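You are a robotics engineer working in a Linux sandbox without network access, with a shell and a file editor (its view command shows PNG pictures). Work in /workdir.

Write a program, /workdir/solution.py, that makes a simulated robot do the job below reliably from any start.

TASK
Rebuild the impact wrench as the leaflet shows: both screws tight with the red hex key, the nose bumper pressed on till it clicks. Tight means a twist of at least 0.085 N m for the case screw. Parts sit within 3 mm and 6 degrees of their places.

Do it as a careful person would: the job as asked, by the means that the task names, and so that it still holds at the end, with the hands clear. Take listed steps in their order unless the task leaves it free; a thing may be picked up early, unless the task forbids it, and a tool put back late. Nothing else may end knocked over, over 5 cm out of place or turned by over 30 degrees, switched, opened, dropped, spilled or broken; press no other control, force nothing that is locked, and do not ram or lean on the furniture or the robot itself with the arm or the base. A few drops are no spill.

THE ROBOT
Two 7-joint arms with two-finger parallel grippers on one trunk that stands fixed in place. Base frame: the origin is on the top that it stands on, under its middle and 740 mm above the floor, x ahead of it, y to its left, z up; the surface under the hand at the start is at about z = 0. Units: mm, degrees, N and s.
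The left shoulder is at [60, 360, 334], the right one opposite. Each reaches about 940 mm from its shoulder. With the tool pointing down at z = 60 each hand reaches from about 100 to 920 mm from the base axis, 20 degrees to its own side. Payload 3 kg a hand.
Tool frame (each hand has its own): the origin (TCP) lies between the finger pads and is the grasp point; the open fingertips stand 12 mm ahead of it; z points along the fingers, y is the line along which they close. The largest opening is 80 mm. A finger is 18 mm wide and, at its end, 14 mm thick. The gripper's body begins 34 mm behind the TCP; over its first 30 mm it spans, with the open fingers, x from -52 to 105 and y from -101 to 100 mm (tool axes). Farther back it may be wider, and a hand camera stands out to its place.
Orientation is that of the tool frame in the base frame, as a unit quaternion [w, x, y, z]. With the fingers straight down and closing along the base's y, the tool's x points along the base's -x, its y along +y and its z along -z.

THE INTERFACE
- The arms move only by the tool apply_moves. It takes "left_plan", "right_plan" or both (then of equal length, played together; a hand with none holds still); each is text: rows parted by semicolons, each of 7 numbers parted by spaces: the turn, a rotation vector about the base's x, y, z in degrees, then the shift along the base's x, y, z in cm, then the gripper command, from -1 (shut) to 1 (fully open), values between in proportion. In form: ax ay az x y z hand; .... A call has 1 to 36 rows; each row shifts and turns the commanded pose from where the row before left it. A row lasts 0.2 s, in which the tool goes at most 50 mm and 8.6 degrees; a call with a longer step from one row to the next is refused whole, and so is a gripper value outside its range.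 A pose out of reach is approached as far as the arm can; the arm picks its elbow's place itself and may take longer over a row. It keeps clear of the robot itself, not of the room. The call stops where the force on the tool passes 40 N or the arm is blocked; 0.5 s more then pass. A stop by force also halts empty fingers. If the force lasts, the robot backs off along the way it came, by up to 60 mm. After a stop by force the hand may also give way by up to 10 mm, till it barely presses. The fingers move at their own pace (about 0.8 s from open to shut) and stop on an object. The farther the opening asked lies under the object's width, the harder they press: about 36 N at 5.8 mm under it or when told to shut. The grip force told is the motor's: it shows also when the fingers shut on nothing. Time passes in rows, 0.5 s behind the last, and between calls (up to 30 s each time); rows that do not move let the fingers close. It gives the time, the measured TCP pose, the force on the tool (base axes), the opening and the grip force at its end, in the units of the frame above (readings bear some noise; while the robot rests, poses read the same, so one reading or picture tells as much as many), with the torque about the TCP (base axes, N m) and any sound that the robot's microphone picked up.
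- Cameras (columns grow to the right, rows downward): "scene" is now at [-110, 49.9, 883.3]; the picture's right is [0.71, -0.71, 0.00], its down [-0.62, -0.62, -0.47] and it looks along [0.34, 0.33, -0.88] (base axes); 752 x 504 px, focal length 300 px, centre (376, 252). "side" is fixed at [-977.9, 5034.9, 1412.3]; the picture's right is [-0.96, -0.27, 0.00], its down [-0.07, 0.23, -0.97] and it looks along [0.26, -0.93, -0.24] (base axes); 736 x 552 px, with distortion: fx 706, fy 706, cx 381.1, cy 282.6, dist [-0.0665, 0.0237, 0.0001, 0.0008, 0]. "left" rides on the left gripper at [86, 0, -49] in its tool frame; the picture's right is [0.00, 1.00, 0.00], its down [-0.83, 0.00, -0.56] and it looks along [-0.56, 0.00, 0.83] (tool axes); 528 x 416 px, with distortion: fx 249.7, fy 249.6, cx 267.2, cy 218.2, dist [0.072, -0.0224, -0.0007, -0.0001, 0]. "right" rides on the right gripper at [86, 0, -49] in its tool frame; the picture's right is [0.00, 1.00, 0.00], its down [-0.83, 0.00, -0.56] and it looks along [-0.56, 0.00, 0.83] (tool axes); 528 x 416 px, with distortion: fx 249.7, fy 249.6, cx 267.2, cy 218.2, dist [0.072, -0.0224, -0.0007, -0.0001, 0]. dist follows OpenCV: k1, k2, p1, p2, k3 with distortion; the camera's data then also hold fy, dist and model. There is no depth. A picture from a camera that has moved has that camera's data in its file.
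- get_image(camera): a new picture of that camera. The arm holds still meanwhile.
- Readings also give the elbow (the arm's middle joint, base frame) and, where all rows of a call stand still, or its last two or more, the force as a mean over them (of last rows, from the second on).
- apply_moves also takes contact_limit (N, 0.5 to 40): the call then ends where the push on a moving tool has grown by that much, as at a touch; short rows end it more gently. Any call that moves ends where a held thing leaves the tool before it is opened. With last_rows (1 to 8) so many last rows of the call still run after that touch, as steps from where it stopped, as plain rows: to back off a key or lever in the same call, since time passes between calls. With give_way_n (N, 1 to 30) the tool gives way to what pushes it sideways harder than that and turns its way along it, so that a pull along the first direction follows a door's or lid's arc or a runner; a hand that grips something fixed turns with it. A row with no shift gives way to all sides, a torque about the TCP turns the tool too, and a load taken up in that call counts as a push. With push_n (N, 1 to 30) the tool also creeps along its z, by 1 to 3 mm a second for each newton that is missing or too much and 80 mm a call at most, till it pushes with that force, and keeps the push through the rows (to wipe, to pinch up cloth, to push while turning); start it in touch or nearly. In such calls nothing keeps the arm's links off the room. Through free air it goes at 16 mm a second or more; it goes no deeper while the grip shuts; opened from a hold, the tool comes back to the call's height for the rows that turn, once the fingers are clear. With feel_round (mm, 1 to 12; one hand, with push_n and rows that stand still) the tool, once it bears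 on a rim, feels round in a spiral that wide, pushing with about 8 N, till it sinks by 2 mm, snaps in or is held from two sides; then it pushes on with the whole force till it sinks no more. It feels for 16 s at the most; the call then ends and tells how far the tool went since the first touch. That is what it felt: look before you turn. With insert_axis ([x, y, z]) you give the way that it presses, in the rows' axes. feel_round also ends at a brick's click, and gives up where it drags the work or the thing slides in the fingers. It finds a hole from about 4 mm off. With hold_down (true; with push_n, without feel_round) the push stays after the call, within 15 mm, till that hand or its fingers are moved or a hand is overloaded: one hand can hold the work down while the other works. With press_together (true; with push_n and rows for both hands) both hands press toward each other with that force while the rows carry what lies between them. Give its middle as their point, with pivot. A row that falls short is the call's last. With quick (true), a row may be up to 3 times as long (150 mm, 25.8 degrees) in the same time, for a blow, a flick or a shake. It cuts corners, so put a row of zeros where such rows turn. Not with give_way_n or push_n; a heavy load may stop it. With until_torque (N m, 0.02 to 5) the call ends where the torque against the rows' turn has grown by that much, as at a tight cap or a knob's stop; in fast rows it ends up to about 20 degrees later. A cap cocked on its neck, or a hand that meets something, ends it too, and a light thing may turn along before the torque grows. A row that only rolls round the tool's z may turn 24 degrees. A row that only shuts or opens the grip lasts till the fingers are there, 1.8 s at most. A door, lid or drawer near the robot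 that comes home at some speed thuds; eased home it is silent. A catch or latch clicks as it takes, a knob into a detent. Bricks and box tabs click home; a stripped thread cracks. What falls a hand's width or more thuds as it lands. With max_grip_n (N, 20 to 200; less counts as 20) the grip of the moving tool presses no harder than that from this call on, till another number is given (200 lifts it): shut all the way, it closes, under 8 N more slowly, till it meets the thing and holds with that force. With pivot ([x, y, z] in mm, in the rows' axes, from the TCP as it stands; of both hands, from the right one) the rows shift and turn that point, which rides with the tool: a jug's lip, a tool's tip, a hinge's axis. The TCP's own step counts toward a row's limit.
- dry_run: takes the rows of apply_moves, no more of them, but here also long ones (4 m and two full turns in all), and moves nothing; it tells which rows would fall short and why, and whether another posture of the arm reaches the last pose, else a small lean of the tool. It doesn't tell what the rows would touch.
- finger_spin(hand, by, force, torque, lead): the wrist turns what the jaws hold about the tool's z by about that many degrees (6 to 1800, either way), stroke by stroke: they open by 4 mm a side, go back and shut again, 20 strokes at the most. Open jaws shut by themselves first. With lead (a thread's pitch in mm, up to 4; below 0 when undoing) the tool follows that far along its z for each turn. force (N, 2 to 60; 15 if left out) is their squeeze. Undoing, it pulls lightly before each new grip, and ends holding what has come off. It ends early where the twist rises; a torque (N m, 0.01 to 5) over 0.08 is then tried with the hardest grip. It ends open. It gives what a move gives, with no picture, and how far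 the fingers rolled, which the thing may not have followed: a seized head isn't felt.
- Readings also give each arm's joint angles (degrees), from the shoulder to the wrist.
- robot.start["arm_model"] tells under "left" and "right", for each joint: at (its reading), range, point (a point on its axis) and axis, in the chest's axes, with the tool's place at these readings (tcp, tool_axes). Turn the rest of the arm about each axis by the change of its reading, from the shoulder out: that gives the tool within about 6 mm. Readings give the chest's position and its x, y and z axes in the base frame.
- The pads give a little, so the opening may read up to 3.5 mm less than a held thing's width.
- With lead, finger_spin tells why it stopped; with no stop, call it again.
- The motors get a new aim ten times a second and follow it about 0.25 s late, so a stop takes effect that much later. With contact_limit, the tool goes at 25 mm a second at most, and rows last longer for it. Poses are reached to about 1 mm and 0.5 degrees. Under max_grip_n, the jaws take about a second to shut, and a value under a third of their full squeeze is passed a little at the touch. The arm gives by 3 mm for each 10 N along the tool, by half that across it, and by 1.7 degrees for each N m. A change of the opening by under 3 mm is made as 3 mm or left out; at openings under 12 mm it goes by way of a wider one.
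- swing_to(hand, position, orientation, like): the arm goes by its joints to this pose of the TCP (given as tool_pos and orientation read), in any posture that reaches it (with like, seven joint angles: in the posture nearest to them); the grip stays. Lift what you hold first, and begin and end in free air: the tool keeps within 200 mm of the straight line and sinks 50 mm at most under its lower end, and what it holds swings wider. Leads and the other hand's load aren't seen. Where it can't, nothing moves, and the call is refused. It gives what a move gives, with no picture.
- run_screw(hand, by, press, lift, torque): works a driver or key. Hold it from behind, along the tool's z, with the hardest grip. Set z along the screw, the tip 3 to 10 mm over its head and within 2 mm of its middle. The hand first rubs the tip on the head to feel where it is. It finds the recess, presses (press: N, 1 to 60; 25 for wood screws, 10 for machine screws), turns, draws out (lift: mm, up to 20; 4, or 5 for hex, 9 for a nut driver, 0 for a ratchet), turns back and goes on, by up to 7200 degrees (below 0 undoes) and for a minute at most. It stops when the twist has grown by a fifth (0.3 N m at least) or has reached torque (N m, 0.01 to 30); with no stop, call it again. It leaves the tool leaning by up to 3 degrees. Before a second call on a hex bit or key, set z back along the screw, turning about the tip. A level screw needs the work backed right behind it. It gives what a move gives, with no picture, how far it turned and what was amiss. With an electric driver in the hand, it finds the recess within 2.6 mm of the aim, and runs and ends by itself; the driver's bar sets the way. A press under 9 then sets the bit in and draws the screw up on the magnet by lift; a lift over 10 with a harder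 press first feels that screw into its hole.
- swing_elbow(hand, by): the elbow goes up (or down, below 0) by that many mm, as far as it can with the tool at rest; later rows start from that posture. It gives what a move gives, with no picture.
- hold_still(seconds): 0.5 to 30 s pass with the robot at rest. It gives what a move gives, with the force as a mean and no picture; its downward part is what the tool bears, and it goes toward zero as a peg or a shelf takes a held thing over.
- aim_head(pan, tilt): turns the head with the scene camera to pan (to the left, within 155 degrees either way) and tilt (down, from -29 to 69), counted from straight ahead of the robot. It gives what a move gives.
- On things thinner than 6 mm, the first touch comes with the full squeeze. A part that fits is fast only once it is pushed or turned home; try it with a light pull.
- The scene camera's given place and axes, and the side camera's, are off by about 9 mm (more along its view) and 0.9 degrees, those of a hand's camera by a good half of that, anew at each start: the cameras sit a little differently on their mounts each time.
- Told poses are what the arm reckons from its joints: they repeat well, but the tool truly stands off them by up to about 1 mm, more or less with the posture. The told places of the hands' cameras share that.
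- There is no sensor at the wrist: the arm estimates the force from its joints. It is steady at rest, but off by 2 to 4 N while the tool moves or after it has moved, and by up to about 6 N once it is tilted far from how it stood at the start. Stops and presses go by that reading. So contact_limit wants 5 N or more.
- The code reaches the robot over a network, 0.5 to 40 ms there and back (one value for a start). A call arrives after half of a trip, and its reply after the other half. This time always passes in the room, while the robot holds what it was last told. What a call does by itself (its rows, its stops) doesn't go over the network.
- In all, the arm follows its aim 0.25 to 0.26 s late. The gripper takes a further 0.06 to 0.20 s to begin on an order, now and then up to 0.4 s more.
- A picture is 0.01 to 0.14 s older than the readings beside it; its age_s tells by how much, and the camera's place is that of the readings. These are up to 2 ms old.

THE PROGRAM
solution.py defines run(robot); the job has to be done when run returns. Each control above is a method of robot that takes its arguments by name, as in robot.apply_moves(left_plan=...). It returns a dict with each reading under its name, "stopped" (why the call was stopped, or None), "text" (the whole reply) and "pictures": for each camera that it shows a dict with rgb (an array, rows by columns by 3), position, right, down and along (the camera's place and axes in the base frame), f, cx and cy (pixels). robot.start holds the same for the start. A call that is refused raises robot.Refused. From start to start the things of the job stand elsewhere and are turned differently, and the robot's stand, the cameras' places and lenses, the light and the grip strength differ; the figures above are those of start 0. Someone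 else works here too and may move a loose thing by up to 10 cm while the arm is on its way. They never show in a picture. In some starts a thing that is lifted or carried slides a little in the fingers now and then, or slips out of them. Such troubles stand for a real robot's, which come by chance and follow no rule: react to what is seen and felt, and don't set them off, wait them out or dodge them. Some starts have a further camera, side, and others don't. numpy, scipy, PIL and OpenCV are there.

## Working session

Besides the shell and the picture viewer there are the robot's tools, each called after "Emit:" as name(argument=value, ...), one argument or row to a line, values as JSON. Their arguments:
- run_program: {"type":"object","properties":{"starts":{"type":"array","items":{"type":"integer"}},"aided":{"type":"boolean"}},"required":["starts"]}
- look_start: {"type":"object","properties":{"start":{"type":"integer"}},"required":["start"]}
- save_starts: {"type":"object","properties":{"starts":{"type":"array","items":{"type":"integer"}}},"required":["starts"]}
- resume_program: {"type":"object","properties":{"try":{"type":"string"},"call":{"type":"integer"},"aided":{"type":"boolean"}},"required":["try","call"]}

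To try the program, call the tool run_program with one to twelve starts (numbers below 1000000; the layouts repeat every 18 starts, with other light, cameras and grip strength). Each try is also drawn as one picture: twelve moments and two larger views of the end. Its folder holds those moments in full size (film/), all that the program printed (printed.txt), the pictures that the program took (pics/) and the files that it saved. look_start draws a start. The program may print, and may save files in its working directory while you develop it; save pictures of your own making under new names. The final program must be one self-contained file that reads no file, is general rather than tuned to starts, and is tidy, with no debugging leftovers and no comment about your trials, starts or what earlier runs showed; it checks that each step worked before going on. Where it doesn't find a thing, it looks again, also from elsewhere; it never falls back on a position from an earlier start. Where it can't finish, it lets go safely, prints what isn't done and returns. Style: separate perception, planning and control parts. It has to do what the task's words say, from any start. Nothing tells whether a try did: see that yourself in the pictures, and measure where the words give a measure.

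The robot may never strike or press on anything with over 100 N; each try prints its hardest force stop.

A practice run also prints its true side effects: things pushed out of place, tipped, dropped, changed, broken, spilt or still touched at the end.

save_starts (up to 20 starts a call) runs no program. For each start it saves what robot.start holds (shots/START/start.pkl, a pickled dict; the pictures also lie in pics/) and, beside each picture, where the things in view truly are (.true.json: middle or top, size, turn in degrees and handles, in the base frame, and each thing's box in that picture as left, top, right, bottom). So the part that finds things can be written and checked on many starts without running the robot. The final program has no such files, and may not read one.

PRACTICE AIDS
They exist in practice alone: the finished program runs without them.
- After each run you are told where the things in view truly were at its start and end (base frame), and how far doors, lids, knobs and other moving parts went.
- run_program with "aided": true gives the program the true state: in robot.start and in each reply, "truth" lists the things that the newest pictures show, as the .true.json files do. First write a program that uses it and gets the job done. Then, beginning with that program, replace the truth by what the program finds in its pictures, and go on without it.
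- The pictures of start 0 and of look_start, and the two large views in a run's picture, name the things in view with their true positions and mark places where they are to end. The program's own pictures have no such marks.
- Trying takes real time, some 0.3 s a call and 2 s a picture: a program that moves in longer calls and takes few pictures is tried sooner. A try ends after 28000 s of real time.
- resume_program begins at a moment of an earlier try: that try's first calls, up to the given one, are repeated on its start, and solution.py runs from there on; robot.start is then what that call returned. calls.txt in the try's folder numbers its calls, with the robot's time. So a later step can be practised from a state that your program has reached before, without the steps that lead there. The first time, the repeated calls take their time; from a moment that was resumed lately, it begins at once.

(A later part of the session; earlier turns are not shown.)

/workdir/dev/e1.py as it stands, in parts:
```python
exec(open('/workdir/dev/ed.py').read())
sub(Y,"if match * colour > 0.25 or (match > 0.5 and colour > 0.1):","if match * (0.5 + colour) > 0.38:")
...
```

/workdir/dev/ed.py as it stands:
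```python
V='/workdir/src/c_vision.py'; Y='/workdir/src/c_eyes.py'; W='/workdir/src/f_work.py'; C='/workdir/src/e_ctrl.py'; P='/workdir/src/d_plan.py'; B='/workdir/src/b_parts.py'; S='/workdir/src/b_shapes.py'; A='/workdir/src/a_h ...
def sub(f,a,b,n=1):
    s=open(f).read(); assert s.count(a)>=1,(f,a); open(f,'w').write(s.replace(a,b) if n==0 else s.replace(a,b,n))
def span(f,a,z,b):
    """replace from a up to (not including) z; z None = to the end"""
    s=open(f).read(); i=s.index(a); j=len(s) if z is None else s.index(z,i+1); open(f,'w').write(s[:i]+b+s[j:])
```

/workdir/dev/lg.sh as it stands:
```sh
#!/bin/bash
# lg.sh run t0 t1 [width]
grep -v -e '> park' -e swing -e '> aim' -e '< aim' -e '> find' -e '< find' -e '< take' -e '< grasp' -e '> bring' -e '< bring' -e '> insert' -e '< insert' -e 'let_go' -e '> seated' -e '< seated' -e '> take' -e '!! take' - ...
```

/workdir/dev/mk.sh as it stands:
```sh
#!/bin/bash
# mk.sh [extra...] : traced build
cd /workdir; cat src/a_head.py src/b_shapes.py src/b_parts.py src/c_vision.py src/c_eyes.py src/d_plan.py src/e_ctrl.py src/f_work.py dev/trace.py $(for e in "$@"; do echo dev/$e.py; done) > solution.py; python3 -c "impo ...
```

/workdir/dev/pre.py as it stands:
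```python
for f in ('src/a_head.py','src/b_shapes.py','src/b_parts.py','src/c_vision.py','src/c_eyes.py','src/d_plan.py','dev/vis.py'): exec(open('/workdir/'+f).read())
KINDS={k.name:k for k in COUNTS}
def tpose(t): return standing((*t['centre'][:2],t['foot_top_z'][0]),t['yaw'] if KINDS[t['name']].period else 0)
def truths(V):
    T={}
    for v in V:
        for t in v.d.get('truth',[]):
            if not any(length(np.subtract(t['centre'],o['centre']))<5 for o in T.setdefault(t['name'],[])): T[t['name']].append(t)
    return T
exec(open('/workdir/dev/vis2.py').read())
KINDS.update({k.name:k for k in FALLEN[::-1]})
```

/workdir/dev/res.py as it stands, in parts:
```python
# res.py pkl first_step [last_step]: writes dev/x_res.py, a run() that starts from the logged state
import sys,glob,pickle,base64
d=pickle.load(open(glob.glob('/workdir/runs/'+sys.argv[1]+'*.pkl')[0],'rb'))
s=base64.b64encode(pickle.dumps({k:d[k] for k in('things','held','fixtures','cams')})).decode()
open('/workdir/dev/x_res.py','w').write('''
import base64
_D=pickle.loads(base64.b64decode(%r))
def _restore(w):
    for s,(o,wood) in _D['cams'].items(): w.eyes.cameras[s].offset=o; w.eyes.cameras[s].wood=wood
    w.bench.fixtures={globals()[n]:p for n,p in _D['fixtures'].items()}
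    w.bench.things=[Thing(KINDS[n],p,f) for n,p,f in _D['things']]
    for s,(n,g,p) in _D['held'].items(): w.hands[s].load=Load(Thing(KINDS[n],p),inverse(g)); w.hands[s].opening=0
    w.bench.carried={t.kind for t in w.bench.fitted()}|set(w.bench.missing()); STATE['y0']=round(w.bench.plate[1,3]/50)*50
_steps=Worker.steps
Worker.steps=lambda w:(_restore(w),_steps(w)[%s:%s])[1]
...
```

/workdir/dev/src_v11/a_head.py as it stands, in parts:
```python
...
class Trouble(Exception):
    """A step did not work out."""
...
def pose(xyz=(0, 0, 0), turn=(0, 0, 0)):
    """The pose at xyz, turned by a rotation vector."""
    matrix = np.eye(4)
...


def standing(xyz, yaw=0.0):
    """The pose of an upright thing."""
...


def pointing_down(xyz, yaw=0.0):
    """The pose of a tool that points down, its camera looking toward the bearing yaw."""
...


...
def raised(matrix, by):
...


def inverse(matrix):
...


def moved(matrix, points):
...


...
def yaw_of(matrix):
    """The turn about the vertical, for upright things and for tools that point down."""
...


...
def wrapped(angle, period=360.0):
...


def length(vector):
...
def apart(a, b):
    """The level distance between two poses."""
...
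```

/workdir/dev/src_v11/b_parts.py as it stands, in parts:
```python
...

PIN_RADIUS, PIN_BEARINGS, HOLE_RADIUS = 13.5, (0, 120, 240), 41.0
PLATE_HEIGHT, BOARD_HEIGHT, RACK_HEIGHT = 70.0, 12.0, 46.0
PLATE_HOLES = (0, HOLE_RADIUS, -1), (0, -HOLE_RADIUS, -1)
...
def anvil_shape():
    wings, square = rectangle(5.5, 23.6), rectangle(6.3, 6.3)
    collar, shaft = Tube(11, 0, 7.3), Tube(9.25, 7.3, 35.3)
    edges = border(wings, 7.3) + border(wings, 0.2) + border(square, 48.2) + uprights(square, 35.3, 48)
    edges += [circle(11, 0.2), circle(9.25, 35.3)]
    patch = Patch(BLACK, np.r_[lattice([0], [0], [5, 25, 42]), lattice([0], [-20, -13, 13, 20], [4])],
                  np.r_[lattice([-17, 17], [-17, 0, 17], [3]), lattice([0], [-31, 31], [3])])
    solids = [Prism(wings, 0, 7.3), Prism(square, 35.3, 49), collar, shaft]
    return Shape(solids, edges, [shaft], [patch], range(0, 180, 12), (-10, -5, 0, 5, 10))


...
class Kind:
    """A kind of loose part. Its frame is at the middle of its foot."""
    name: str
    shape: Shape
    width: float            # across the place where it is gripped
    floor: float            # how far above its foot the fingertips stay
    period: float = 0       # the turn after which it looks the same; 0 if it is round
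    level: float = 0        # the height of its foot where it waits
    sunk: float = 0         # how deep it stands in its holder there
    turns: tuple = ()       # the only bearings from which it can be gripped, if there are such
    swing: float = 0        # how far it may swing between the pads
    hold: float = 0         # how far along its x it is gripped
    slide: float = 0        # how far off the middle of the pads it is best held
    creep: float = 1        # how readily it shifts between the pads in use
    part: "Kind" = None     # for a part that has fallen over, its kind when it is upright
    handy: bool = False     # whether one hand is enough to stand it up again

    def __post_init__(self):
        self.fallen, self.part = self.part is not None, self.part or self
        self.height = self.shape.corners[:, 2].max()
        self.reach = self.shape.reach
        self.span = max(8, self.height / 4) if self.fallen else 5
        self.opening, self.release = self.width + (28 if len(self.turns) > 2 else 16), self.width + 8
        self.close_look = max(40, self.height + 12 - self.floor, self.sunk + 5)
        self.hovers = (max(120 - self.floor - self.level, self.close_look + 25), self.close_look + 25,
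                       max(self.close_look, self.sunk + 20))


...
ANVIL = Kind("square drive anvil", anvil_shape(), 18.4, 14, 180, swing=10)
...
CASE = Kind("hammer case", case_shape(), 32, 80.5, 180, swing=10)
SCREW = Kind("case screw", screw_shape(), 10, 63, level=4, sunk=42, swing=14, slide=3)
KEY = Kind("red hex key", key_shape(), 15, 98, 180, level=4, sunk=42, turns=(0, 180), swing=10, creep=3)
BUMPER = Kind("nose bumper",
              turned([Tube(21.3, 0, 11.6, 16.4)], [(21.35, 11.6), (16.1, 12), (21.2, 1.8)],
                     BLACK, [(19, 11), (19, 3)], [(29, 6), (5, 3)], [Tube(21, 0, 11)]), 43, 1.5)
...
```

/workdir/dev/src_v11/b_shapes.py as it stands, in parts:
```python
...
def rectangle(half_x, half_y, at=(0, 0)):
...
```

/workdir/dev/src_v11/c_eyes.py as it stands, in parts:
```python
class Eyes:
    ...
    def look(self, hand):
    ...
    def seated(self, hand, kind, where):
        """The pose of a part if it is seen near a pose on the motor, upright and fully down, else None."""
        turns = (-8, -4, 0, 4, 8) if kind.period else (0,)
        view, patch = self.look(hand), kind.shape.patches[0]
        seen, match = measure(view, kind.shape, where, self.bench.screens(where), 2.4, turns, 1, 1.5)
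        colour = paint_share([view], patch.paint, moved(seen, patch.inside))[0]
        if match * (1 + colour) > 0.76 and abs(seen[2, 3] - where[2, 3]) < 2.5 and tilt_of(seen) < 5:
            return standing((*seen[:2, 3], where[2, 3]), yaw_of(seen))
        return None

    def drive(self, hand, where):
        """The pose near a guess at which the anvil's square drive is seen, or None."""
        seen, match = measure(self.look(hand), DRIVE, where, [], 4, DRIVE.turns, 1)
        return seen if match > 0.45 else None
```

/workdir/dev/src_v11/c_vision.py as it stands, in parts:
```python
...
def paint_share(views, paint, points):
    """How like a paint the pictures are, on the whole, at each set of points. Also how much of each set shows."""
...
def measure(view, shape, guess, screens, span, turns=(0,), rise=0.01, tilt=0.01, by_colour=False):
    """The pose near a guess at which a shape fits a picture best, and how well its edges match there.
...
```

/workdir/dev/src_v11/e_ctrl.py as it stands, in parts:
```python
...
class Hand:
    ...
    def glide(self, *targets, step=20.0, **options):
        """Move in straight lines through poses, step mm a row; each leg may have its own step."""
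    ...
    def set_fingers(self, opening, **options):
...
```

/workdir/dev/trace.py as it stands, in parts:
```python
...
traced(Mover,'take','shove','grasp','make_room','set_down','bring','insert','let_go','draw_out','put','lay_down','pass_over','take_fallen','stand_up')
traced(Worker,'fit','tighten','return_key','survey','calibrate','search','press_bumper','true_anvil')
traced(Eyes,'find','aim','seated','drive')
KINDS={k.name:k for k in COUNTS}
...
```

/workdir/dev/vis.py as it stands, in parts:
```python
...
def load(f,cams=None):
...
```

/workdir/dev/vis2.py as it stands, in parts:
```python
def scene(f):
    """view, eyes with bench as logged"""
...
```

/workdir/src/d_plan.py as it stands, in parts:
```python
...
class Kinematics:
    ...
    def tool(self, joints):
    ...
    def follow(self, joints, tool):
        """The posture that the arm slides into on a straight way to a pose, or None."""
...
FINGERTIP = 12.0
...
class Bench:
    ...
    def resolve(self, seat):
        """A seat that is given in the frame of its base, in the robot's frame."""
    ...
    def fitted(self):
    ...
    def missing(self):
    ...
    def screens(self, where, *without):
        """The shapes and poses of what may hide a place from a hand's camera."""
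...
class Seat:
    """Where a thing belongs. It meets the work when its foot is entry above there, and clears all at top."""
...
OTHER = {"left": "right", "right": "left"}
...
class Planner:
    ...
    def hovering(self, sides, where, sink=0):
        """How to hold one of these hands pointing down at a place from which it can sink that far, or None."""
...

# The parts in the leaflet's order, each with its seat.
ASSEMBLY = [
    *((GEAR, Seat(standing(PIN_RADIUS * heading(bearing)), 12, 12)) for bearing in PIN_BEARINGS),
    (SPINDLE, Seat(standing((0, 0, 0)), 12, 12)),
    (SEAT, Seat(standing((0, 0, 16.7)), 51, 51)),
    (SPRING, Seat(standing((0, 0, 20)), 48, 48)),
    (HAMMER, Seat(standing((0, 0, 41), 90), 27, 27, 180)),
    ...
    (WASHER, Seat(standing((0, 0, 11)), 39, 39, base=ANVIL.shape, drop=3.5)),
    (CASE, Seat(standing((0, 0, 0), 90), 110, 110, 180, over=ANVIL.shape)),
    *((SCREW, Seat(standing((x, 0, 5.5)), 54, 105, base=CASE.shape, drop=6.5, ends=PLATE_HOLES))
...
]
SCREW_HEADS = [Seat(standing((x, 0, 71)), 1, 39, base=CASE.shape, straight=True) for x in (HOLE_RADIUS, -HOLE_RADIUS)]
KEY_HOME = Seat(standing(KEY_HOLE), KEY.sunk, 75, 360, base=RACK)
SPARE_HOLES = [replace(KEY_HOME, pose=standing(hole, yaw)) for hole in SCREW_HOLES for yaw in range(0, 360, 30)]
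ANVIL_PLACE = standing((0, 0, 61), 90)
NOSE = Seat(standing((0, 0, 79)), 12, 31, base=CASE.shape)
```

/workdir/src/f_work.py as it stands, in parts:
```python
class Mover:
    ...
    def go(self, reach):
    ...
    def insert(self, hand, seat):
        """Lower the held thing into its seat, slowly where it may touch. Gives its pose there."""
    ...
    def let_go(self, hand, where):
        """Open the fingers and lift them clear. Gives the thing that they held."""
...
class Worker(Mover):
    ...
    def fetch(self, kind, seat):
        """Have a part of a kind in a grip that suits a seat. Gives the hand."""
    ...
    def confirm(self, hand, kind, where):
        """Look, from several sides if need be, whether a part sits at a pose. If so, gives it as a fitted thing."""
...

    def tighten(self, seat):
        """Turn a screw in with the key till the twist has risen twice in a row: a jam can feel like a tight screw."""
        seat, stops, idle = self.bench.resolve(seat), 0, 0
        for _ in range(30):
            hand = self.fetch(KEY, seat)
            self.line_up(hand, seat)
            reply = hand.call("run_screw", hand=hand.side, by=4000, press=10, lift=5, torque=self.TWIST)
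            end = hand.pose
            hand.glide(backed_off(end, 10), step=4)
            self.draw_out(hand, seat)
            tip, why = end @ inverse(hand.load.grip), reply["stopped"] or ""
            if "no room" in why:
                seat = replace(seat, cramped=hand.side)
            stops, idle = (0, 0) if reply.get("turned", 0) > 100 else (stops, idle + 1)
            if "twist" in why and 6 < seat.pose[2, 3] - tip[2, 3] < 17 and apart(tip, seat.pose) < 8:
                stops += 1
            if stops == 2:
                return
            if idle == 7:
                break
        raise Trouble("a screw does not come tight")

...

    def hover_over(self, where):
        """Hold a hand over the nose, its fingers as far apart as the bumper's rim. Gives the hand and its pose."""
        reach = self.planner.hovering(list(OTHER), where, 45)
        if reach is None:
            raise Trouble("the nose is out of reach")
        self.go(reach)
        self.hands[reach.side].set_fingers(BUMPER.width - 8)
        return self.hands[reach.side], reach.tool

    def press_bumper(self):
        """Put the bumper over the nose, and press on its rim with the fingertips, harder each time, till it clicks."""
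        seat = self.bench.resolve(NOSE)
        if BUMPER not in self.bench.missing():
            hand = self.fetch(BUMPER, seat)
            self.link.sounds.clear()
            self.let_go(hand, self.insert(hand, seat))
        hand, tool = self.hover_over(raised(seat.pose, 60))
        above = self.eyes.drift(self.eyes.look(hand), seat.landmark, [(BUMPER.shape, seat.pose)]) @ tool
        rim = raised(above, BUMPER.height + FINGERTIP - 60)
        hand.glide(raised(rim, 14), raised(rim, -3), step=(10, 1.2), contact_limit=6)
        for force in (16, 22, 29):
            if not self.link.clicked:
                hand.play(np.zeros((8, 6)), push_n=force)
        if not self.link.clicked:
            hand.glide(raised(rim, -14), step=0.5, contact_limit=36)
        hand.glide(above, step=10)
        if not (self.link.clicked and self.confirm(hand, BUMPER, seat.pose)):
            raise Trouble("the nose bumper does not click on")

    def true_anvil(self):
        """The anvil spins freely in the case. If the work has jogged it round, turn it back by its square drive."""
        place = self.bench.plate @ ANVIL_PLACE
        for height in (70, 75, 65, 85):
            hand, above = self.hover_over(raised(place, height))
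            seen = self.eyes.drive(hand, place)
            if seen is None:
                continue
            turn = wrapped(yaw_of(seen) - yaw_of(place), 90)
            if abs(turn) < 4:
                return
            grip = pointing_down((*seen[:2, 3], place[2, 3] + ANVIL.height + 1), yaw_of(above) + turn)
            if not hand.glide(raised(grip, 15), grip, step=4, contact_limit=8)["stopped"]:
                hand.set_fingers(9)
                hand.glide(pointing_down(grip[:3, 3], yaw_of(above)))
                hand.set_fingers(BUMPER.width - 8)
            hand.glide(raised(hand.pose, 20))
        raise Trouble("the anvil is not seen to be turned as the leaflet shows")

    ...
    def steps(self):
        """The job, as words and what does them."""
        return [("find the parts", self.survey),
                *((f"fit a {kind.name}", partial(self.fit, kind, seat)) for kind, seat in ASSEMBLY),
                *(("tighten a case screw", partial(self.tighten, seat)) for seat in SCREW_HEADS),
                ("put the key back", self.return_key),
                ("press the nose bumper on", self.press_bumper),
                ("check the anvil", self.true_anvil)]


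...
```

```bash
cd /workdir && bash dev/lg.sh 055_start144 560 870 190 | head -150; cat runs/055_start144/printed.txt | head -30
```

```text
560 #373 l <370.5 263.5 92.5 y8.3 t0.1> F [-2.8 1.2 2.5] gap 31.4 
561 #374 l <370.1 264 96.6 y8.3 t0.1> F [-2.4 0.3 -3.3] gap 31.4 
563 #376 l <369.5 264 212.8 y8.3 t0> F [-2.2 -0.5 -0.8] gap 31.4 
563 WAY 2 [27 -14 -1 -4 -1 18 -12.]
563 LEVEL 3 2 dq27
566 #378 l <284.7 151.3 294.8 y-29.5 t0.2> F [-3 0.5 0.9] gap 31.4 
566 WAY 1 [7 0 -7 0 -6 -1 5.]
566 grip m0.76 [-0.6 0 0.5 0 0 -0.2] 
566 M fixture m0.87 [-0.8 0 0 0 0 0 ] <283.4 150.8 70 y0.2 t0>
568 #382 l <283.2 151.4 278 y-30 t0.5> F [-0.3 1 -1.2] gap 31.4 
568 grip m0.77 [-0.6 0 0.5 0 0.1 -0.2] 
568 M fixture m0.83 [-0.9 -0.1 0 0 0 -0.1] <283.3 150.7 70 y0.1 t0>
569 #384 l <283.3 151.2 276.1 y-30 t0.5> F [-0.7 0.5 -1.1] gap 31.4 
577 #385 l <283.3 151.5 193.7 y-30 t0.5> F [-1.2 1.2 -2.3] gap 31.4 {cl: 6} 
581 #386 l <283.7 151.3 162.8 y-30 t0.4> F [-1.3 0.2 -2.9] gap 31.4 {cl: 6} T
582 #387 l <282.8 150.8 162.6 y-30 t0.5> F [-0.4 -0.7 0.3] gap 40.3 
583 #388 l <283 151.4 177.6 y-30 t0.5> F [-2.4 1 1 ] gap 40.3 
584 #390 l <282.5 152.6 216.9 y-30 t0.5> F [-0.5 -0.1 1.2] gap 40.3 
584 M hammer case m0.72 [-1.1 0.1 -0.1 0.1 0.2 0.2] 
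584 > fit case screw seat<41 0 5.5 y0 t0>
584 > grasp screw<224.2 -34.7 4 y0 t0> Reach(left <222.1 -32.5 79 y-45 t0> hover72 c36 q[82 -1 -14 152 -1 29 23.])
591 #394 l <222.4 -32.7 150.6 y-45 t0.1> F [-2.2 0.9 0.7] gap 26.3 
591 M case screw m0.73 [0.5 0.6 0 0 0 0 ] 
592 #396 l <222.4 -31.8 126.4 y-45 t0.1> F [-1.1 0 -0.1] gap 26.3 
592 M case screw m0.76 [0.2 0.2 0 0 0 0 ] 
595 #399 l <222.4 -31.4 79.5 y-45 t0.1> F [-3.3 0.9 -0.3] gap 26.3 {cl: 8} 
596 #400 l <222.4 -31.4 79.6 y-45 t0.1> F [-3.4 0.8 0 ] gap 8.7 
598 #401 l <221.5 -31.7 127.1 y-45 t0.1> F [-3 0.8 0.2] gap 8.7 
599 #403 l <221.8 -31.8 195.7 y-45 t0.3> F [-3.8 0.6 0.8] gap 8.7 
599 WAY 1 [-81 -43 61 7 42 30 83.]
599 LEVEL 6 1 dq83
603 #405 l <283.2 106.4 277.9 y90.3 t0.4> F [-2.8 1.3 1.7] gap 8.7 
603 WAY 1 [-16 -10 15 -2 14 8 -12.]
605 grip m0.74 [-0.1 0.1 0.2 -0.2 -0.6 0 ] 
605 M hammer case m0.70 [0.4 -0.1 -0.4 0 0 -0.3] 
607 #409 l <283.5 106 210 y90 t0.5> F [-1.7 1.2 1.2] gap 8.7 
607 grip m0.71 [0 0 0.1 -0.2 -0.1 0 ] 
607 M hammer case m0.74 [0.8 0.1 0 0 0 -0.4] 
608 #411 l <283.3 105.9 208.1 y89.8 t0.5> F [-1.7 2.2 0.8] gap 8.7 
615 #412 l <283.9 106.4 148.4 y89.8 t0.5> F [-3.1 -0.9 0.7] gap 8.7 {cl: 6} 
616 #413 l <283.4 106.5 147.9 y89.8 t0.2> F [-2.9 -1 2.4] gap 18.5  | : the force on the tool passed its limit at 45 N (the readings are from after the stop)
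617 #414 l <283.2 106.5 163.7 y89.9 t0.3> F [-1.6 -0.2 -1.2] gap 17.9 
618 #416 l <282.7 106.9 217.4 y89.9 t0.2> F [-3.2 2.2 0 ] gap 17.9 
618 M case screw m0.62 [0.5 -0.1 0.1 -0.1 0.1 0 ] 
618 > fit case screw seat<-41 0 5.5 y0 t0>
618 > grasp screw<223.9 -84.6 4 y0 t0> Reach(left <223.9 -81.6 79 y-90 t0> hover72 c73 q[59 5 11 143 -2 32 -19.])
634 #419 l <224.4 -82 150.8 y-90 t0.2> F [0 -1.9 2.2] gap 26 
634 M case screw m0.73 [0.8 0.7 0 0 0 0 ] 
635 #421 l <224.2 -80.6 125.5 y-90 t0.3> F [-2.3 2.6 0.5] gap 26 
635 M case screw m0.73 [0.4 0.1 0 0 0 0 ] 
638 #424 l <225.3 -81 79 y-90 t0.4> F [-2.7 -1.5 0 ] gap 26 {cl: 8} 
639 #425 l <225.2 -81 79.1 y-90 t0.4> F [-2.8 -1.7 0 ] gap 9 
641 #426 l <224.8 -80.5 126.5 y-90 t0.4> F [-3.3 -1.1 -0.9] gap 9 
642 #428 l <224.6 -80.1 194.8 y-90 t0.4> F [-3.1 -0.1 0.3] gap 9 
642 WAY 4 [93 94 -136 20 60 63 -86.]
642 LEVEL 17 4 dq136
653 #430 l <392 105.2 348.8 y-93.7 t0.5> F [-2.5 0 0 ] gap 8.7 
658 #431 l <284.2 194.6 277.8 y-89.5 t0.4> F [-2.7 1.1 -0.2] gap 8.7 
658 WAY 4 [173 175 -178 -1 5 10 -5.]
683 WAY 2 [41 -110 8 21 -48 -66 -62.]
683 LEVEL None 2 dq110
689 grip m0.85 [-0.1 -0.3 0.7 -0.2 -0.5 0 ] 
689 M hammer case m0.62 [3.9 -0.6 -0.6 0 0 -4.1] 
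691 #454 l <289.8 188.2 210.7 y86.2 t0.9> F [-4.1 0.1 2.3] gap 8.4 
691 grip m0.82 [0.1 -0.3 0.7 -0.1 0.1 0 ] 
691 M hammer case m0.57 [3.6 -0.6 -0.4 0 0 -1.4] 
692 #456 l <288.1 188.6 208.1 y89 t0.4> F [-1 0.3 1.8] gap 8.4 
694 #457 l <287.7 188.2 205.3 y89 t0.4> F [-2.9 -0.2 1.2] gap 8.4 {cl: 6}  | T
695 #458 l <287.9 188.1 205.3 y89 t0.4> F [-3.5 0.5 6.8] gap 8.4 {push: 7} 
695 grip m0.81 [0.1 -0.3 0.6 -0.2 0.1 0 ] 
716 #460 l <289.3 189.9 153.9 y89.8 t2> F [-2 0.4 1.6] gap 8.1 {push: 10, feel: 3} went: [1.6, 1.7, -51.5] |  | : it sank and bears again, or is held from two sides
717 #461 l <289.3 189.9 153.8 y89.8 t2> F [-1.7 -0.1 0.8] gap 18.2 
718 #462 l <290 190 168.7 y89.8 t2> F [-1.8 0.4 -1.3] gap 18.2 
720 #464 l <290.7 189.6 217.5 y89.8 t2> F [-2.2 -0.5 -1.9] gap 18.2 
720 M case screw m0.80 [0 0.7 0.1 -0.3 -0.1 0 ] 
720 > grasp screw<289.7 190.8 69 y179.8 t0> Reach(right <290.4 195 145.1 y-100.2 t8> hover72 c117 q[66 22 3 105 -3 61 -190.])
739 #473 r <292.6 204.6 216.7 y-100.2 t8.2> F [-2.1 -2.7 1.4] gap 25.8 
739 M case screw m0.32 [3.8 -5.8 0 0 0 0 ] 
739 > search <289.7 190.8 69 y179.8 t0>
746 #476 r <289.9 234.2 251.1 y89.9 t34.3> F [-1.5 -2.2 0.1] gap 80.1 
760 #485 l <437.2 378.4 250.9 y-29.9 t34.3> F [-2 1.1 0.9] gap 80.1 
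789 LEADS [<546 -509.2 0 y179.7 t0>]
789 LEADS [<254 -63 0 y89.3 t0> <242.9 237.8 0 y143.8 t0> <180.8 -227.7 0 y49.7 t0>]
789 LEADS [<253.2 -133.1 0 y-90.5 t0> <252.9 -71.9 0 y91 t0>]
789 STOCK + screw<210.8 -542.8 0 y74.1 t0> 
789 > fit case screw seat<-41 0 5.5 y0 t0>
789 > grasp screw<210.8 -542.8 0 y74.1 t0> Reach(right <210.8 -542.8 12.7 y74.1 t0> hover65 c69 q[3 17 -67 160 -129 -21 -7.])
817 #512 r <210.8 -542.6 77.6 y74.3 t0.1> F [-1.4 -0.4 2.2] gap 33.9 
817 M fixture m0.07 [-2.6 -6.3 0 0 0 -0.1] <208.3 -549.1 0 y74 t0>
819 #515 r <210.6 -541.9 132 y74.3 t0.2> F [-0.8 -1.8 -0.3] gap 33.9 
820 #517 r <210.6 -542.3 142 y74.3 t0.1> F [-1.6 -1.6 0.6] gap 33.9 
820 > search <210.8 -542.8 0 y74.1 t0>
829 #521 r <232.7 -580.3 250.7 y-60.3 t34.3> F [-0.1 -1.7 1.6] gap 79.5 
829 LEADS [<100.6 -515.2 0 y-6 t0>]
867 STOCK + screw<533.1 -529.1 0 y-37 t0> 
867 > fit case screw seat<-41 0 5.5 y0 t0>
867 > grasp screw<533.1 -529.1 0 y-37 t0> Reach(right <533.1 -529.1 12.7 y-37 t0> hover119 c19 q[-19 12 -1 137 0 31 17.])
t162 #79 Gone the planet gear does not stay where it is meant to be
t543 #362 Gone the hammer case does not stay where it is meant to be
t740 #474 Gone the case screw does not stay where it is meant to be
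t820 #515 Gone the fallen case screw does not stay where it is meant to be
t883 #552 Gone the fallen case screw does not stay where it is meant to be
t970 #590 Gone the fallen case screw does not stay where it is meant to be
t1055 #630 Gone the fallen case screw does not stay where it is meant to be
t1101 #662 Trouble there is no room for the hand round the fallen case screw
t3609 #1432 Trouble a screw does not come tight
cut
```

```bash
cd /workdir && cat dev/vis2.py | head -50; cat > dev/t61.py <<'E'
exec(open('/workdir/dev/pre.py').read())
def rel(f):
    v,E,H=scene(f); B=E.bench
    case=[t for t in B.things if t.kind is CASE][0]
    scr=[(H.load.kind.shape, v.tool@inverse(H.load.grip))] if H.load else []
    out=''
    for turns,span in ((range(-6,7,2),5),(range(-30,31,3),6)):
        seen,m=measure(v,CASE.shape,case.pose,scr+B.screens(case.pose,case),span,turns,0.7)
        ears=moved(seen,[(41,0,0),(-41,0,0)]); holes=moved(B.plate,PLATE_HOLES)
        a=inverse(B.plate)@seen
        out+=' | m%.2f %5.1f %5.1f y%5.1f off %.1f'%(m,*a[:2,3],wrapped(yaw_of(a)-90,180),length((ears[:,None]-holes)[...,:2]).min(1).max())
    return '%s %s yaw%4.0f h%3.0f'%(f.split('/')[-2][4:]+'/'+f.split('/')[-1][:14],H.side[0],yaw_of(v.tool),v.tool[2,3])+out
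for r in sorted(glob.glob('runs/05[45]_*')):
    for f in sorted(glob.glob(r+'/*_drive.pkl'))[:1]: print(rel(f))
for f in ['144/0417','144/0465','141/0365','141/0415']:
    print(rel(glob.glob('runs/055_start'+f+'*')[0]))
print('empty ears')
for r in sorted(glob.glob('runs/05[45]_*')):
    for f in sorted(glob.glob(r+'/*_seated.pkl')):
        v,E,H=scene(f); B=E.bench
        cases=[t for t in B.things if t.kind is CASE and t.fitted]
        if cases and not any(t.kind is SCREW and t.fitted for t in B.things):
            E.look=lambda hand:v
            res=[]
            for kind,seat in ASSEMBLY[-2:]:
                s=B.resolve(seat); where=raised(s.pose,-s.drop); patch=SCREW.shape.patches[0]
                seen,match=measure(v,SCREW.shape,where,B.screens(where),2.4,(0,),1,1.5)
                colour=paint_share([v],patch.paint,moved(seen,patch.inside))[0]
                res.append('%.2f c%.2f =%.2f'%(match,colour,match*(1+colour)))
            print(f[-28:],res)
E
python3 dev/t61.py
```

```text
def scene(f):
    """view, eyes with bench as logged"""
    E=Eyes(None,Bench()); v=load(f,E.cameras); d=v.d
    for s,(o,w) in d['cams'].items(): E.cameras[s].offset=o; E.cameras[s].wood=w
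    E.bench.fixtures={globals()[n]:p for n,p in d['fixtures'].items()}; E.bench.things=[Thing(KINDS[n],p,f) for n,p,f in d['things']]
    class H: side=d['cam']; load=None; gap=v.gap; pose=v.tool
    if H.side in d['held']: n,g,p=d['held'][H.side]; H.load=Load(Thing(KINDS[n],p),inverse(g))
    E.look=lambda h:v
    return v,E,H
def full(v): return np.array([[12,12],[515,403.]])
ST0=pickle.load(open(sorted(glob.glob('/workdir/shots/*/start.pkl'))[0],'rb'))
class FH:
    def __init__(s,side,q): s.side=side; s.kinematics=Kinematics(ST0['arm_model'][side],ST0['chest position']); s.planner=ArmPlanner(s.kinematics); s.joints=np.array(q,float)
def planner_at(f):
    v,E,H=scene(f); return Planner({s:FH(s,v.d[s+'_joint angles']) for s in OTHER},E.bench),E.bench,v,H
start130/0592_drive.pkl l yaw -89 h202 | m0.72  -0.3  -0.1 y -0.6 off 0.8 | m0.72  -0.3  -0.1 y -0.6 off 0.7
start131/0761_drive.pkl l yaw-180 h202 | m0.75  -0.0   0.1 y -0.2 off 0.2 | m0.75  -0.0   0.1 y -0.2 off 0.2
start132/0701_drive.pkl l yaw-180 h201 | m0.73  -0.3  -0.6 y -0.5 off 0.9 | m0.73  -0.3  -0.6 y -0.5 off 0.9
start133/0822_drive.pkl l yaw-179 h201 | m0.71   0.6  -0.0 y  0.3 off 0.8 | m0.71   0.6  -0.0 y  0.3 off 0.8
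start134/0672_drive.pkl l yaw-180 h202 | m0.74   0.4  -0.2 y -0.6 off 0.9 | m0.74   0.4  -0.2 y -0.6 off 0.9
start136/0825_drive.pkl r yaw  90 h201 | m0.65  -0.4   0.7 y -1.4 off 1.6 | m0.65  -0.4   0.8 y -1.6 off 1.8
start138/0669_drive.pkl r yaw  90 h201 | m0.77   0.7  -0.3 y  0.5 off 1.1 | m0.77   0.7  -0.3 y  0.4 off 1.1
start140/0610_drive.pkl r yaw   0 h200 | m0.69   0.3   0.8 y -1.7 off 1.7 | m0.69   0.3   0.8 y -1.5 off 1.6
start142/0764_drive.pkl l yaw-180 h202 | m0.74   0.6  -1.0 y -0.2 off 1.2 | m0.74   0.6  -1.0 y -0.2 off 1.2
start143/0937_drive.pkl l yaw 180 h201 | m0.73   0.4   0.5 y -0.2 off 0.7 | m0.73   0.4   0.5 y -0.2 off 0.7
start145/0699_drive.pkl l yaw-180 h201 | m0.73   0.3  -0.3 y -0.3 off 0.6 | m0.73   0.3  -0.4 y -0.4 off 0.7
start146/0938_drive.pkl l yaw-180 h202 | m0.68  -0.3   0.3 y  0.6 off 0.8 | m0.68  -0.3   0.4 y  0.6 off 0.9
start147/0749_drive.pkl l yaw-179 h202 | m0.74   0.6   0.4 y  0.1 off 0.8 | m0.74   0.6   0.4 y  0.1 off 0.8
start155/0941_drive.pkl r yaw  90 h201 | m0.72   0.4  -0.2 y -0.3 off 0.7 | m0.72   0.4  -0.2 y -0.4 off 0.8
start144/0417_seated.pk l yaw  90 h218 | m0.68   3.5  -0.2 y -4.0 off 6.4 | m0.68   3.5  -0.2 y -4.0 off 6.4
start144/0465_seated.pk l yaw  90 h218 | m0.59   2.8  -0.8 y -3.2 off 5.2 | m0.58   2.8  -0.8 y -3.1 off 5.1
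start141/0365_seated.pk l yaw  91 h217 | m0.59   0.6  -0.7 y -0.2 off 1.0 | m0.59   0.6  -0.7 y -0.2 off 1.0
start141/0415_aim_key.p l yaw 120 h312 | m0.56  -1.8  -0.5 y -4.1 off 4.8 | m0.56  -1.8  -0.5 y -4.1 off 4.8
empty ears
054_start130/0341_seated.pkl ['0.65 c0.95 =1.26', '0.00 c1.00 =0.00']
054_start131/0348_seated.pkl ['0.66 c0.86 =1.23', '0.00 c1.00 =0.00']
054_start132/0370_seated.pkl ['0.56 c0.86 =1.04', '0.00 c1.00 =0.00']
054_start133/0344_seated.pkl ['0.62 c1.00 =1.23', '0.00 c1.00 =0.00']
054_start134/0335_seated.pkl ['0.62 c0.88 =1.15', '0.00 c1.00 =0.00']
055_start136/0354_seated.pkl ['0.55 c0.86 =1.03', '0.00 c1.00 =0.00']
055_start138/0370_seated.pkl ['0.56 c1.00 =1.11', '0.00 c1.00 =0.00']
055_start140/0339_seated.pkl ['0.50 c0.97 =0.98', '0.00 c1.00 =0.00']
055_start141/0338_seated.pkl ['0.63 c0.86 =1.16', '0.00 c1.00 =0.00']
055_start142/0343_seated.pkl ['0.71 c0.91 =1.35', '0.00 c1.00 =0.00']
055_start143/0351_seated.pkl ['0.65 c1.00 =1.30', '0.00 c1.00 =0.00']
055_start144/0417_seated.pkl ['0.58 c0.88 =1.09', '0.00 c1.00 =0.00']
055_start145/0338_seated.pkl ['0.59 c1.00 =1.18', '0.00 c0.99 =0.00']
055_start146/0363_seated.pkl ['0.53 c0.86 =0.98', '0.00 c1.00 =0.00']
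055_start147/0339_seated.pkl ['0.69 c1.00 =1.39', '0.00 c1.00 =0.00']
055_start155/0373_seated.pkl ['0.54 c0.96 =1.05', '0.00 c1.00 =0.00']
```

```bash
cd /workdir && cat > dev/t62.py <<'E'
exec(open('/workdir/dev/pre.py').read())
def test(f,v,B,casepose,scr):
    res=[]
    for x in (41,-41):
        where=casepose@standing((x,0,-1)); patch=SCREW.shape.patches[0]
        seen,match=measure(v,SCREW.shape,where,scr,2.4,(0,),1,1.5)
        colour=paint_share([v],patch.paint,moved(seen,patch.inside))[0]
        res.append('%.2f c%.2f =%.2f dz%.1f'%(match,colour,match*(1+colour),seen[2,3]-where[2,3]))
    print(f[-28:],'yaw%4.0f'%yaw_of(v.tool),res)
for r in sorted(glob.glob('runs/05[45]_*')):
    fs=sorted(glob.glob(r+'/*_seated.pkl'))
    for f,g in zip(fs,fs[1:]):
        v,E,H=scene(f); B=E.bench; w,E2,_=scene(g)
        c=[t for t in E2.bench.things if t.kind is CASE and t.fitted]
        if c and not any(t.kind is CASE for t in B.things): test(f,v,B,c[0].pose,E2.bench.screens(c[0].pose))
print('full ears, hover views')
for r in sorted(glob.glob('runs/05[45]_*')):
    for f in sorted(glob.glob(r+'/*_drive.pkl'))[:1]:
        v,E,H=scene(f); B=E.bench; c=[t for t in B.things if t.kind is CASE][0]
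        p,m=measure(v,CASE.shape,c.pose,B.screens(c.pose,c),5,range(-6,7,2),0.7)
        test(f,v,B,raised(p,-5),[(s,w) for s,w in B.screens(p) if s is not SCREW.shape])
print('141')
for f in ['141/0415','141/0417','141/0575']:
    f=glob.glob('runs/055_start'+f+'*')[0]; v,E,H=scene(f); B=E.bench; c=[t for t in B.things if t.kind is CASE][0]
    p,m=measure(v,CASE.shape,c.pose,B.screens(c.pose,c),5,range(-6,7,2),0.7)
    test(f,v,B,p,[(s,w) for s,w in B.screens(p) if s is not SCREW.shape])
E
python3 dev/t62.py
```

```text
054_start130/0314_seated.pkl yaw  30 ['0.31 c0.14 =0.35 dz-0.2', '0.37 c0.46 =0.54 dz-0.1']
054_start131/0322_seated.pkl yaw 150 ['0.22 c0.29 =0.29 dz-0.3', '0.29 c0.42 =0.41 dz-0.0']
054_start132/0343_seated.pkl yaw -45 ['0.37 c0.44 =0.53 dz-0.2', '0.24 c0.00 =0.24 dz-0.0']
054_start133/0314_seated.pkl yaw-165 ['0.28 c0.17 =0.33 dz-0.1', '0.35 c0.29 =0.45 dz-0.2']
054_start134/0308_seated.pkl yaw 136 ['0.24 c0.05 =0.25 dz-0.2', '0.35 c0.49 =0.52 dz-0.1']
055_start136/0328_seated.pkl yaw-151 ['0.42 c0.43 =0.60 dz-0.3', '0.49 c0.43 =0.70 dz-0.4']
055_start138/0344_seated.pkl yaw 105 ['0.32 c0.58 =0.51 dz-0.1', '0.22 c0.29 =0.28 dz-0.1']
055_start140/0310_seated.pkl yaw 135 ['0.47 c0.48 =0.70 dz-0.3', '0.28 c0.00 =0.28 dz-0.1']
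055_start141/0312_seated.pkl yaw 165 ['0.29 c0.27 =0.37 dz-0.1', '0.26 c0.31 =0.35 dz-0.1']
055_start142/0317_seated.pkl yaw-165 ['0.37 c0.29 =0.48 dz-0.2', '0.40 c0.35 =0.54 dz-0.2']
055_start143/0324_seated.pkl yaw-149 ['0.43 c0.57 =0.67 dz-0.2', '0.33 c0.12 =0.37 dz-0.2']
055_start144/0391_seated.pkl yaw -30 ['0.38 c0.13 =0.43 dz-0.3', '0.37 c0.45 =0.53 dz-0.2']
055_start145/0312_seated.pkl yaw 105 ['0.43 c0.57 =0.67 dz-0.1', '0.26 c0.82 =0.48 dz0.0']
055_start146/0333_seated.pkl yaw 105 ['0.24 c0.70 =0.41 dz-0.0', '0.39 c0.57 =0.61 dz-0.0']
055_start147/0308_seated.pkl yaw-149 ['0.36 c0.43 =0.51 dz-0.2', '0.34 c0.29 =0.44 dz-0.2']
055_start155/0347_seated.pkl yaw  30 ['0.30 c0.15 =0.35 dz-0.2', '0.30 c0.29 =0.39 dz-0.1']
full ears, hover views
/054_start130/0592_drive.pkl yaw -89 ['0.68 c1.00 =1.37 dz0.1', '0.00 c1.00 =0.00 dz0.0']
/054_start131/0761_drive.pkl yaw-180 ['0.82 c0.68 =1.37 dz-0.0', '0.81 c0.77 =1.44 dz0.0']
/054_start132/0701_drive.pkl yaw-180 ['0.76 c0.87 =1.43 dz-0.1', '0.74 c0.86 =1.38 dz-0.2']
/054_start133/0822_drive.pkl yaw-179 ['0.83 c0.87 =1.55 dz0.0', '0.82 c0.76 =1.44 dz0.1']
/054_start134/0672_drive.pkl yaw-180 ['0.82 c0.73 =1.42 dz0.0', '0.80 c0.72 =1.37 dz-0.1']
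/055_start136/0825_drive.pkl yaw  90 ['0.00 c1.00 =0.00 dz0.0', '0.67 c0.94 =1.30 dz0.1']
/055_start138/0669_drive.pkl yaw  90 ['0.72 c1.00 =1.43 dz0.2', '0.00 c1.00 =0.00 dz0.0']
/055_start140/0610_drive.pkl yaw   0 ['0.78 c0.86 =1.44 dz0.1', '0.81 c0.86 =1.51 dz0.0']
/055_start142/0764_drive.pkl yaw-180 ['0.85 c0.75 =1.48 dz0.0', '0.85 c0.86 =1.58 dz0.1']
/055_start143/0937_drive.pkl yaw 180 ['0.84 c0.91 =1.61 dz-0.0', '0.81 c0.84 =1.49 dz-0.0']
/055_start145/0699_drive.pkl yaw-180 ['0.85 c0.78 =1.52 dz0.1', '0.82 c0.97 =1.62 dz0.0']
/055_start146/0938_drive.pkl yaw-180 ['0.71 c0.80 =1.27 dz-0.2', '0.70 c0.86 =1.30 dz-0.2']
/055_start147/0749_drive.pkl yaw-179 ['0.85 c0.99 =1.69 dz0.1', '0.87 c0.69 =1.47 dz0.2']
/055_start155/0941_drive.pkl yaw  90 ['0.00 c1.00 =0.00 dz0.0', '0.63 c0.95 =1.23 dz0.1']
141
55_start141/0415_aim_key.pkl yaw 120 ['0.58 c1.00 =1.16 dz0.0', '0.40 c0.71 =0.69 dz-0.0']
55_start141/0417_aim_key.pkl yaw 116 ['0.58 c1.00 =1.16 dz0.0', '0.33 c0.73 =0.57 dz-0.1']
55_start141/0575_aim_key.pkl yaw 150 ['0.57 c0.72 =0.97 dz-0.2', '0.53 c0.43 =0.76 dz-0.1']
```

```bash
cd /workdir && cp -r src dev/src_v12 && python3 - <<'E'
exec(open('/workdir/dev/ed.py').read())
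sub(B,'''    creep: float = 1        # how readily it shifts between the pads in use
''','''    creep: float = 1        # how readily it shifts between the pads in use
    proof: float = 0.76     # how well a picture has to match it to show that its seat is not empty
''')
sub(B,'''level=4, sunk=42, swing=14, slide=3)''','''level=4, sunk=42, swing=14, slide=3, proof=0.9)''')
sub(Y,'''match * (1 + colour) > 0.76 and''','''match * (1 + colour) > kind.proof and''')
sub(Y,'''    def drive(self, hand, where):''','''    def follow(self, hand, thing):
        """Look where a fitted part has got to. Whether it is seen."""
        screens = self.bench.screens(thing.pose, thing)
        seen, match = measure(self.look(hand), thing.kind.shape, thing.pose, screens, 6, range(-30, 31, 3), 0.7)
        if match > 0.45:
            thing.pose = standing((*seen[:2, 3], thing.pose[2, 3]), yaw_of(seen))
        return match > 0.45

    def drive(self, hand, where):''')
span(P,'''    (CASE, Seat(standing((0, 0, 0), 90), 110''','''SCREW_HEADS =''','''    (CASE, Seat(CASE_PLACE, 110, 110, 180, over=ANVIL.shape)),
]
SCREW_SEATS = [Seat(standing((x, 0, 5.5)), 54, 105, base=CASE.shape, drop=6.5, ends=PLATE_HOLES)
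               for x in (HOLE_RADIUS, -HOLE_RADIUS)]
''')
sub(P,'''ANVIL_PLACE = standing((0, 0, 61), 90)
''','')
sub(P,'''# The parts in the leaflet's order, each with its seat.
''','''ANVIL_PLACE, CASE_PLACE = standing((0, 0, 61), 90), standing((0, 0, 0), 90)
# The parts in the leaflet's order, each with its seat.
''')
span(W,'''    def hover_over(self, where):''','''    def press_bumper(self):''','')
sub(W,'''    def tighten(self, seat):''','''    def hover_over(self, where):
        """Hold a hand over the nose, its fingers as far apart as the bumper's rim. Gives the hand and its pose."""
        reach = self.planner.hovering(list(OTHER), where, 45)
        if reach is None:
            raise Trouble("the nose is out of reach")
        self.go(reach)
        self.hands[reach.side].set_fingers(BUMPER.width - 8)
        return self.hands[reach.side], reach.tool

    @staticmethod
    def jog(hand, grip, goal, width):
        """Lower the fingers round a part that stands on the motor, and slide or turn it a little."""
        hand.set_fingers(width + 20)
        if not hand.glide(raised(grip, 15), grip, step=4, contact_limit=8)["stopped"]:
            hand.set_fingers(width - 3.6)
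            hand.glide(goal, step=2)
            hand.set_fingers(width + 20)
        hand.glide(raised(hand.pose, 20))

    def true_case(self):
        """Look at the loose case from above, and move it back if its ears are off the holes. Gives the hand."""
        case, place = next(thing for thing in self.bench.fitted() if thing.kind is CASE), self.bench.plate @ CASE_PLACE
        for height in (135, 140, 130, 150):
            hand, above = self.hover_over(raised(place, height))
            if not self.eyes.follow(hand, case):
                continue
            goal = standing(place[:3, 3], yaw_of(case.pose) - wrapped(yaw_of(case.pose) - yaw_of(place), 180))
            if max(apart(case.pose @ ear.pose, goal @ ear.pose) for ear in SCREW_SEATS) < 2.5:
                return hand
            grip = pointing_down(moved(case.pose, (0, 0, CASE.floor + FINGERTIP)), yaw_of(above))
            self.jog(hand, grip, goal @ inverse(case.pose) @ grip, CASE.width)
        raise Trouble("the case is not seen to stand over its holes")

    def fit_screw(self, seat):
        """Have a screw in an ear of the case. It is in its hole only if the case still stands true."""
        for _ in range(3):
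            hand, ear = self.true_case(), self.bench.resolve(seat)
            if SCREW in self.bench.missing() and self.confirm(hand, SCREW, raised(ear.pose, -ear.drop)):
                return
            hand = self.fetch(SCREW, ear)
            self.let_go(hand, self.insert(hand, ear))
        raise Trouble("a screw does not stay in its hole")

    def tighten(self, seat):''')
span(W,'''            if not hand.glide(raised(grip, 15), grip, step=4, contact_limit=8)["stopped"]:
                hand.set_fingers(9)''','''        raise Trouble("the anvil is not seen''','''            self.jog(hand, grip, pointing_down(grip[:3, 3], yaw_of(above)), DRIVE_WIDTH)
''')
sub(W,'''                *(("tighten a case screw"''','''                *(("fit a case screw", partial(self.fit_screw, seat)) for seat in SCREW_SEATS),
                *(("tighten a case screw"''')
sub(B,'''PIN_RADIUS, PIN_BEARINGS, HOLE_RADIUS = 13.5, (0, 120, 240), 41.0''','''PIN_RADIUS, PIN_BEARINGS, HOLE_RADIUS, DRIVE_WIDTH = 13.5, (0, 120, 240), 41.0, 12.6''')
sub(B,'''rectangle(6.3, 6.3)''','''rectangle(DRIVE_WIDTH / 2, DRIVE_WIDTH / 2)''',0)
sub(T,"'press_bumper','true_anvil')","'press_bumper','true_anvil','true_case','fit_screw')")
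sub(T,"'seated','drive')","'seated','drive','follow')")
E
python3 dev/unused.py; cat dev/unused.py | head -20; ls runs/055_start144/04[0-6]*; grep -n "^41[0-9]\|^ *41[0-9] " runs/055_start144/calls.txt | cut -c1-150
```

```text
['__post_init__'] 2597 []
import re,glob,ast
s=''.join(open('/workdir/src/'+n+'.py').read() for n in 'a_head b_shapes b_parts c_vision c_eyes d_plan e_ctrl f_work'.split())
names=set()
for n in ast.walk(ast.parse(s)):
    if isinstance(n,(ast.FunctionDef,ast.ClassDef)): names.add(n.name)
    elif isinstance(n,ast.Name) and isinstance(n.ctx,ast.Store) and not n.id.startswith('_'): names.add(n.id)
    elif isinstance(n,ast.alias): names.add(n.asname or n.name)
    elif isinstance(n,ast.Attribute) and isinstance(n.ctx,ast.Store): names.add(n.attr)
print([n for n in sorted(names) if len(re.findall(r'\b'+n+r'\b',s))<2 and n not in('run',)], s.count('\n'), [l for l in s.split('\n') if len(l)>120])
runs/055_start144/0408_aim_screw.pkl
runs/055_start144/0410_aim_screw.pkl
runs/055_start144/0417_seated.pkl
runs/055_start144/0420_find_screw.pkl
runs/055_start144/0422_find_screw.pkl
runs/055_start144/0453_aim_screw.pkl
runs/055_start144/0455_aim_screw.pkl
runs/055_start144/0459_insert_screw.pkl
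runs/055_start144/0465_seated.pkl
410:410 616.1 s apply_moves
411:411 617.0 s apply_moves
412:412 617.1 s dry_run
413:413 618.2 s apply_moves
414:414 618.3 s get_image
415:415 633.5 s swing_to
416:416 634.6 s apply_moves
417:417 634.7 s get_image
418:418 635.7 s apply_moves
419:419 635.8 s get_image
```

```bash
cd /workdir && python3 dev/res.py 055_start144/0417 11 15 && bash dev/mk.sh x_res x_cut && sync && ls runs | tail -3
```

```text
055_start146
055_start147
055_start155
```

Emit:
resume_program(
  try="055_start144",
  call=414,
)

```text
start 144: the program ran to its end; ended at 1379 s after 582 calls; force stops 0; side effects: none; picture: runs/056_start144/film.png
truly, at the start (base frame, mm): planet gear middle [369.0, 388.0, 5.0], turned -153.0 degrees; planet gear middle [140.0, 166.0, 5.0], turned -161.0 degrees; ring gear spindle middle [432.0, 508.0, 34.0], turned -16.0 degrees; spring seat middle [292.0, 497.0, 6.0], turned 2.0 degrees; hammer spring middle [356.0, 245.0, 11.0], turned -99.0 degrees; striking hammer middle [270.0, 278.0, 13.0], turned 108.0 degrees; square drive anvil middle [142.0, 467.0, 25.0], turned 94.0 degrees; thrust washer middle [290.0, 25.0, 14.0], turned -90.0 degrees; hammer case middle [382.0, 14.0, 46.0], turned -49.0 degrees; nose bumper middle [327.0, -100.0, 6.0], turned 65.0 degrees; leaflet middle [609.0, 209.0, 133.0], turned -96.0 degrees; red hex key middle [225.0, -160.0, 62.0], turned 0.0 degrees
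truly, at the end (base frame, mm): ring gear spindle middle [286.0, 151.0, 104.0], turned -136.0 degrees; striking hammer middle [286.0, 150.0, 125.0], turned 92.0 degrees; square drive anvil middle [142.0, 467.0, 25.0], turned 94.0 degrees; thrust washer middle [287.0, 150.0, 139.0], turned -60.0 degrees; hammer case middle [286.0, 152.0, 116.0], turned -78.0 degrees; case screw middle [285.0, 109.0, 105.0], turned 40.0 degrees; nose bumper middle [327.0, -100.0, 6.0], turned 65.0 degrees; red hex key middle [225.0, -160.0, 62.0], turned 0.0 degrees; leaflet middle [609.0, 209.0, 133.0], turned -96.0 degrees
t668 #40 Trouble the case is not seen to stand over its holes
t715 #76 Trouble the case is not seen to stand over its holes
t762 #112 Trouble the case is not seen to stand over its holes
t809 #148 Trouble the case is not seen to stand over its holes
t857 #184 Trouble the case is not seen to stand over its holes
t905 #220 Trouble the case is not seen to stand over its holes
t953 #256 Trouble the case is not seen to stand over its holes
t999 #292 Trouble the case is not seen to stand over its holes
t1045 #328 Trouble the case is not seen to stand over its holes
t1092 #364 Trouble the case is not seen to stand over its holes
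t1138 #400 Trouble the case is not seen to stand over its holes
t1186 #436 Trouble the case is not seen to stand over its holes
t1233 #472 Trouble the case is not seen to stand over its holes
t1281 #508 Trouble the case is not seen to stand over its holes
t1328 #544 Trouble the case is not seen to stand over its holes
t1377 #580 Trouble the case is not seen to stand over its holes
t1377 #580 Trouble the case is not seen to stand over its holes
Stopped because the case is not seen to stand over its holes. Not done: fit a case screw; fit a case screw; tighten a case screw; tighten a case screw.
```

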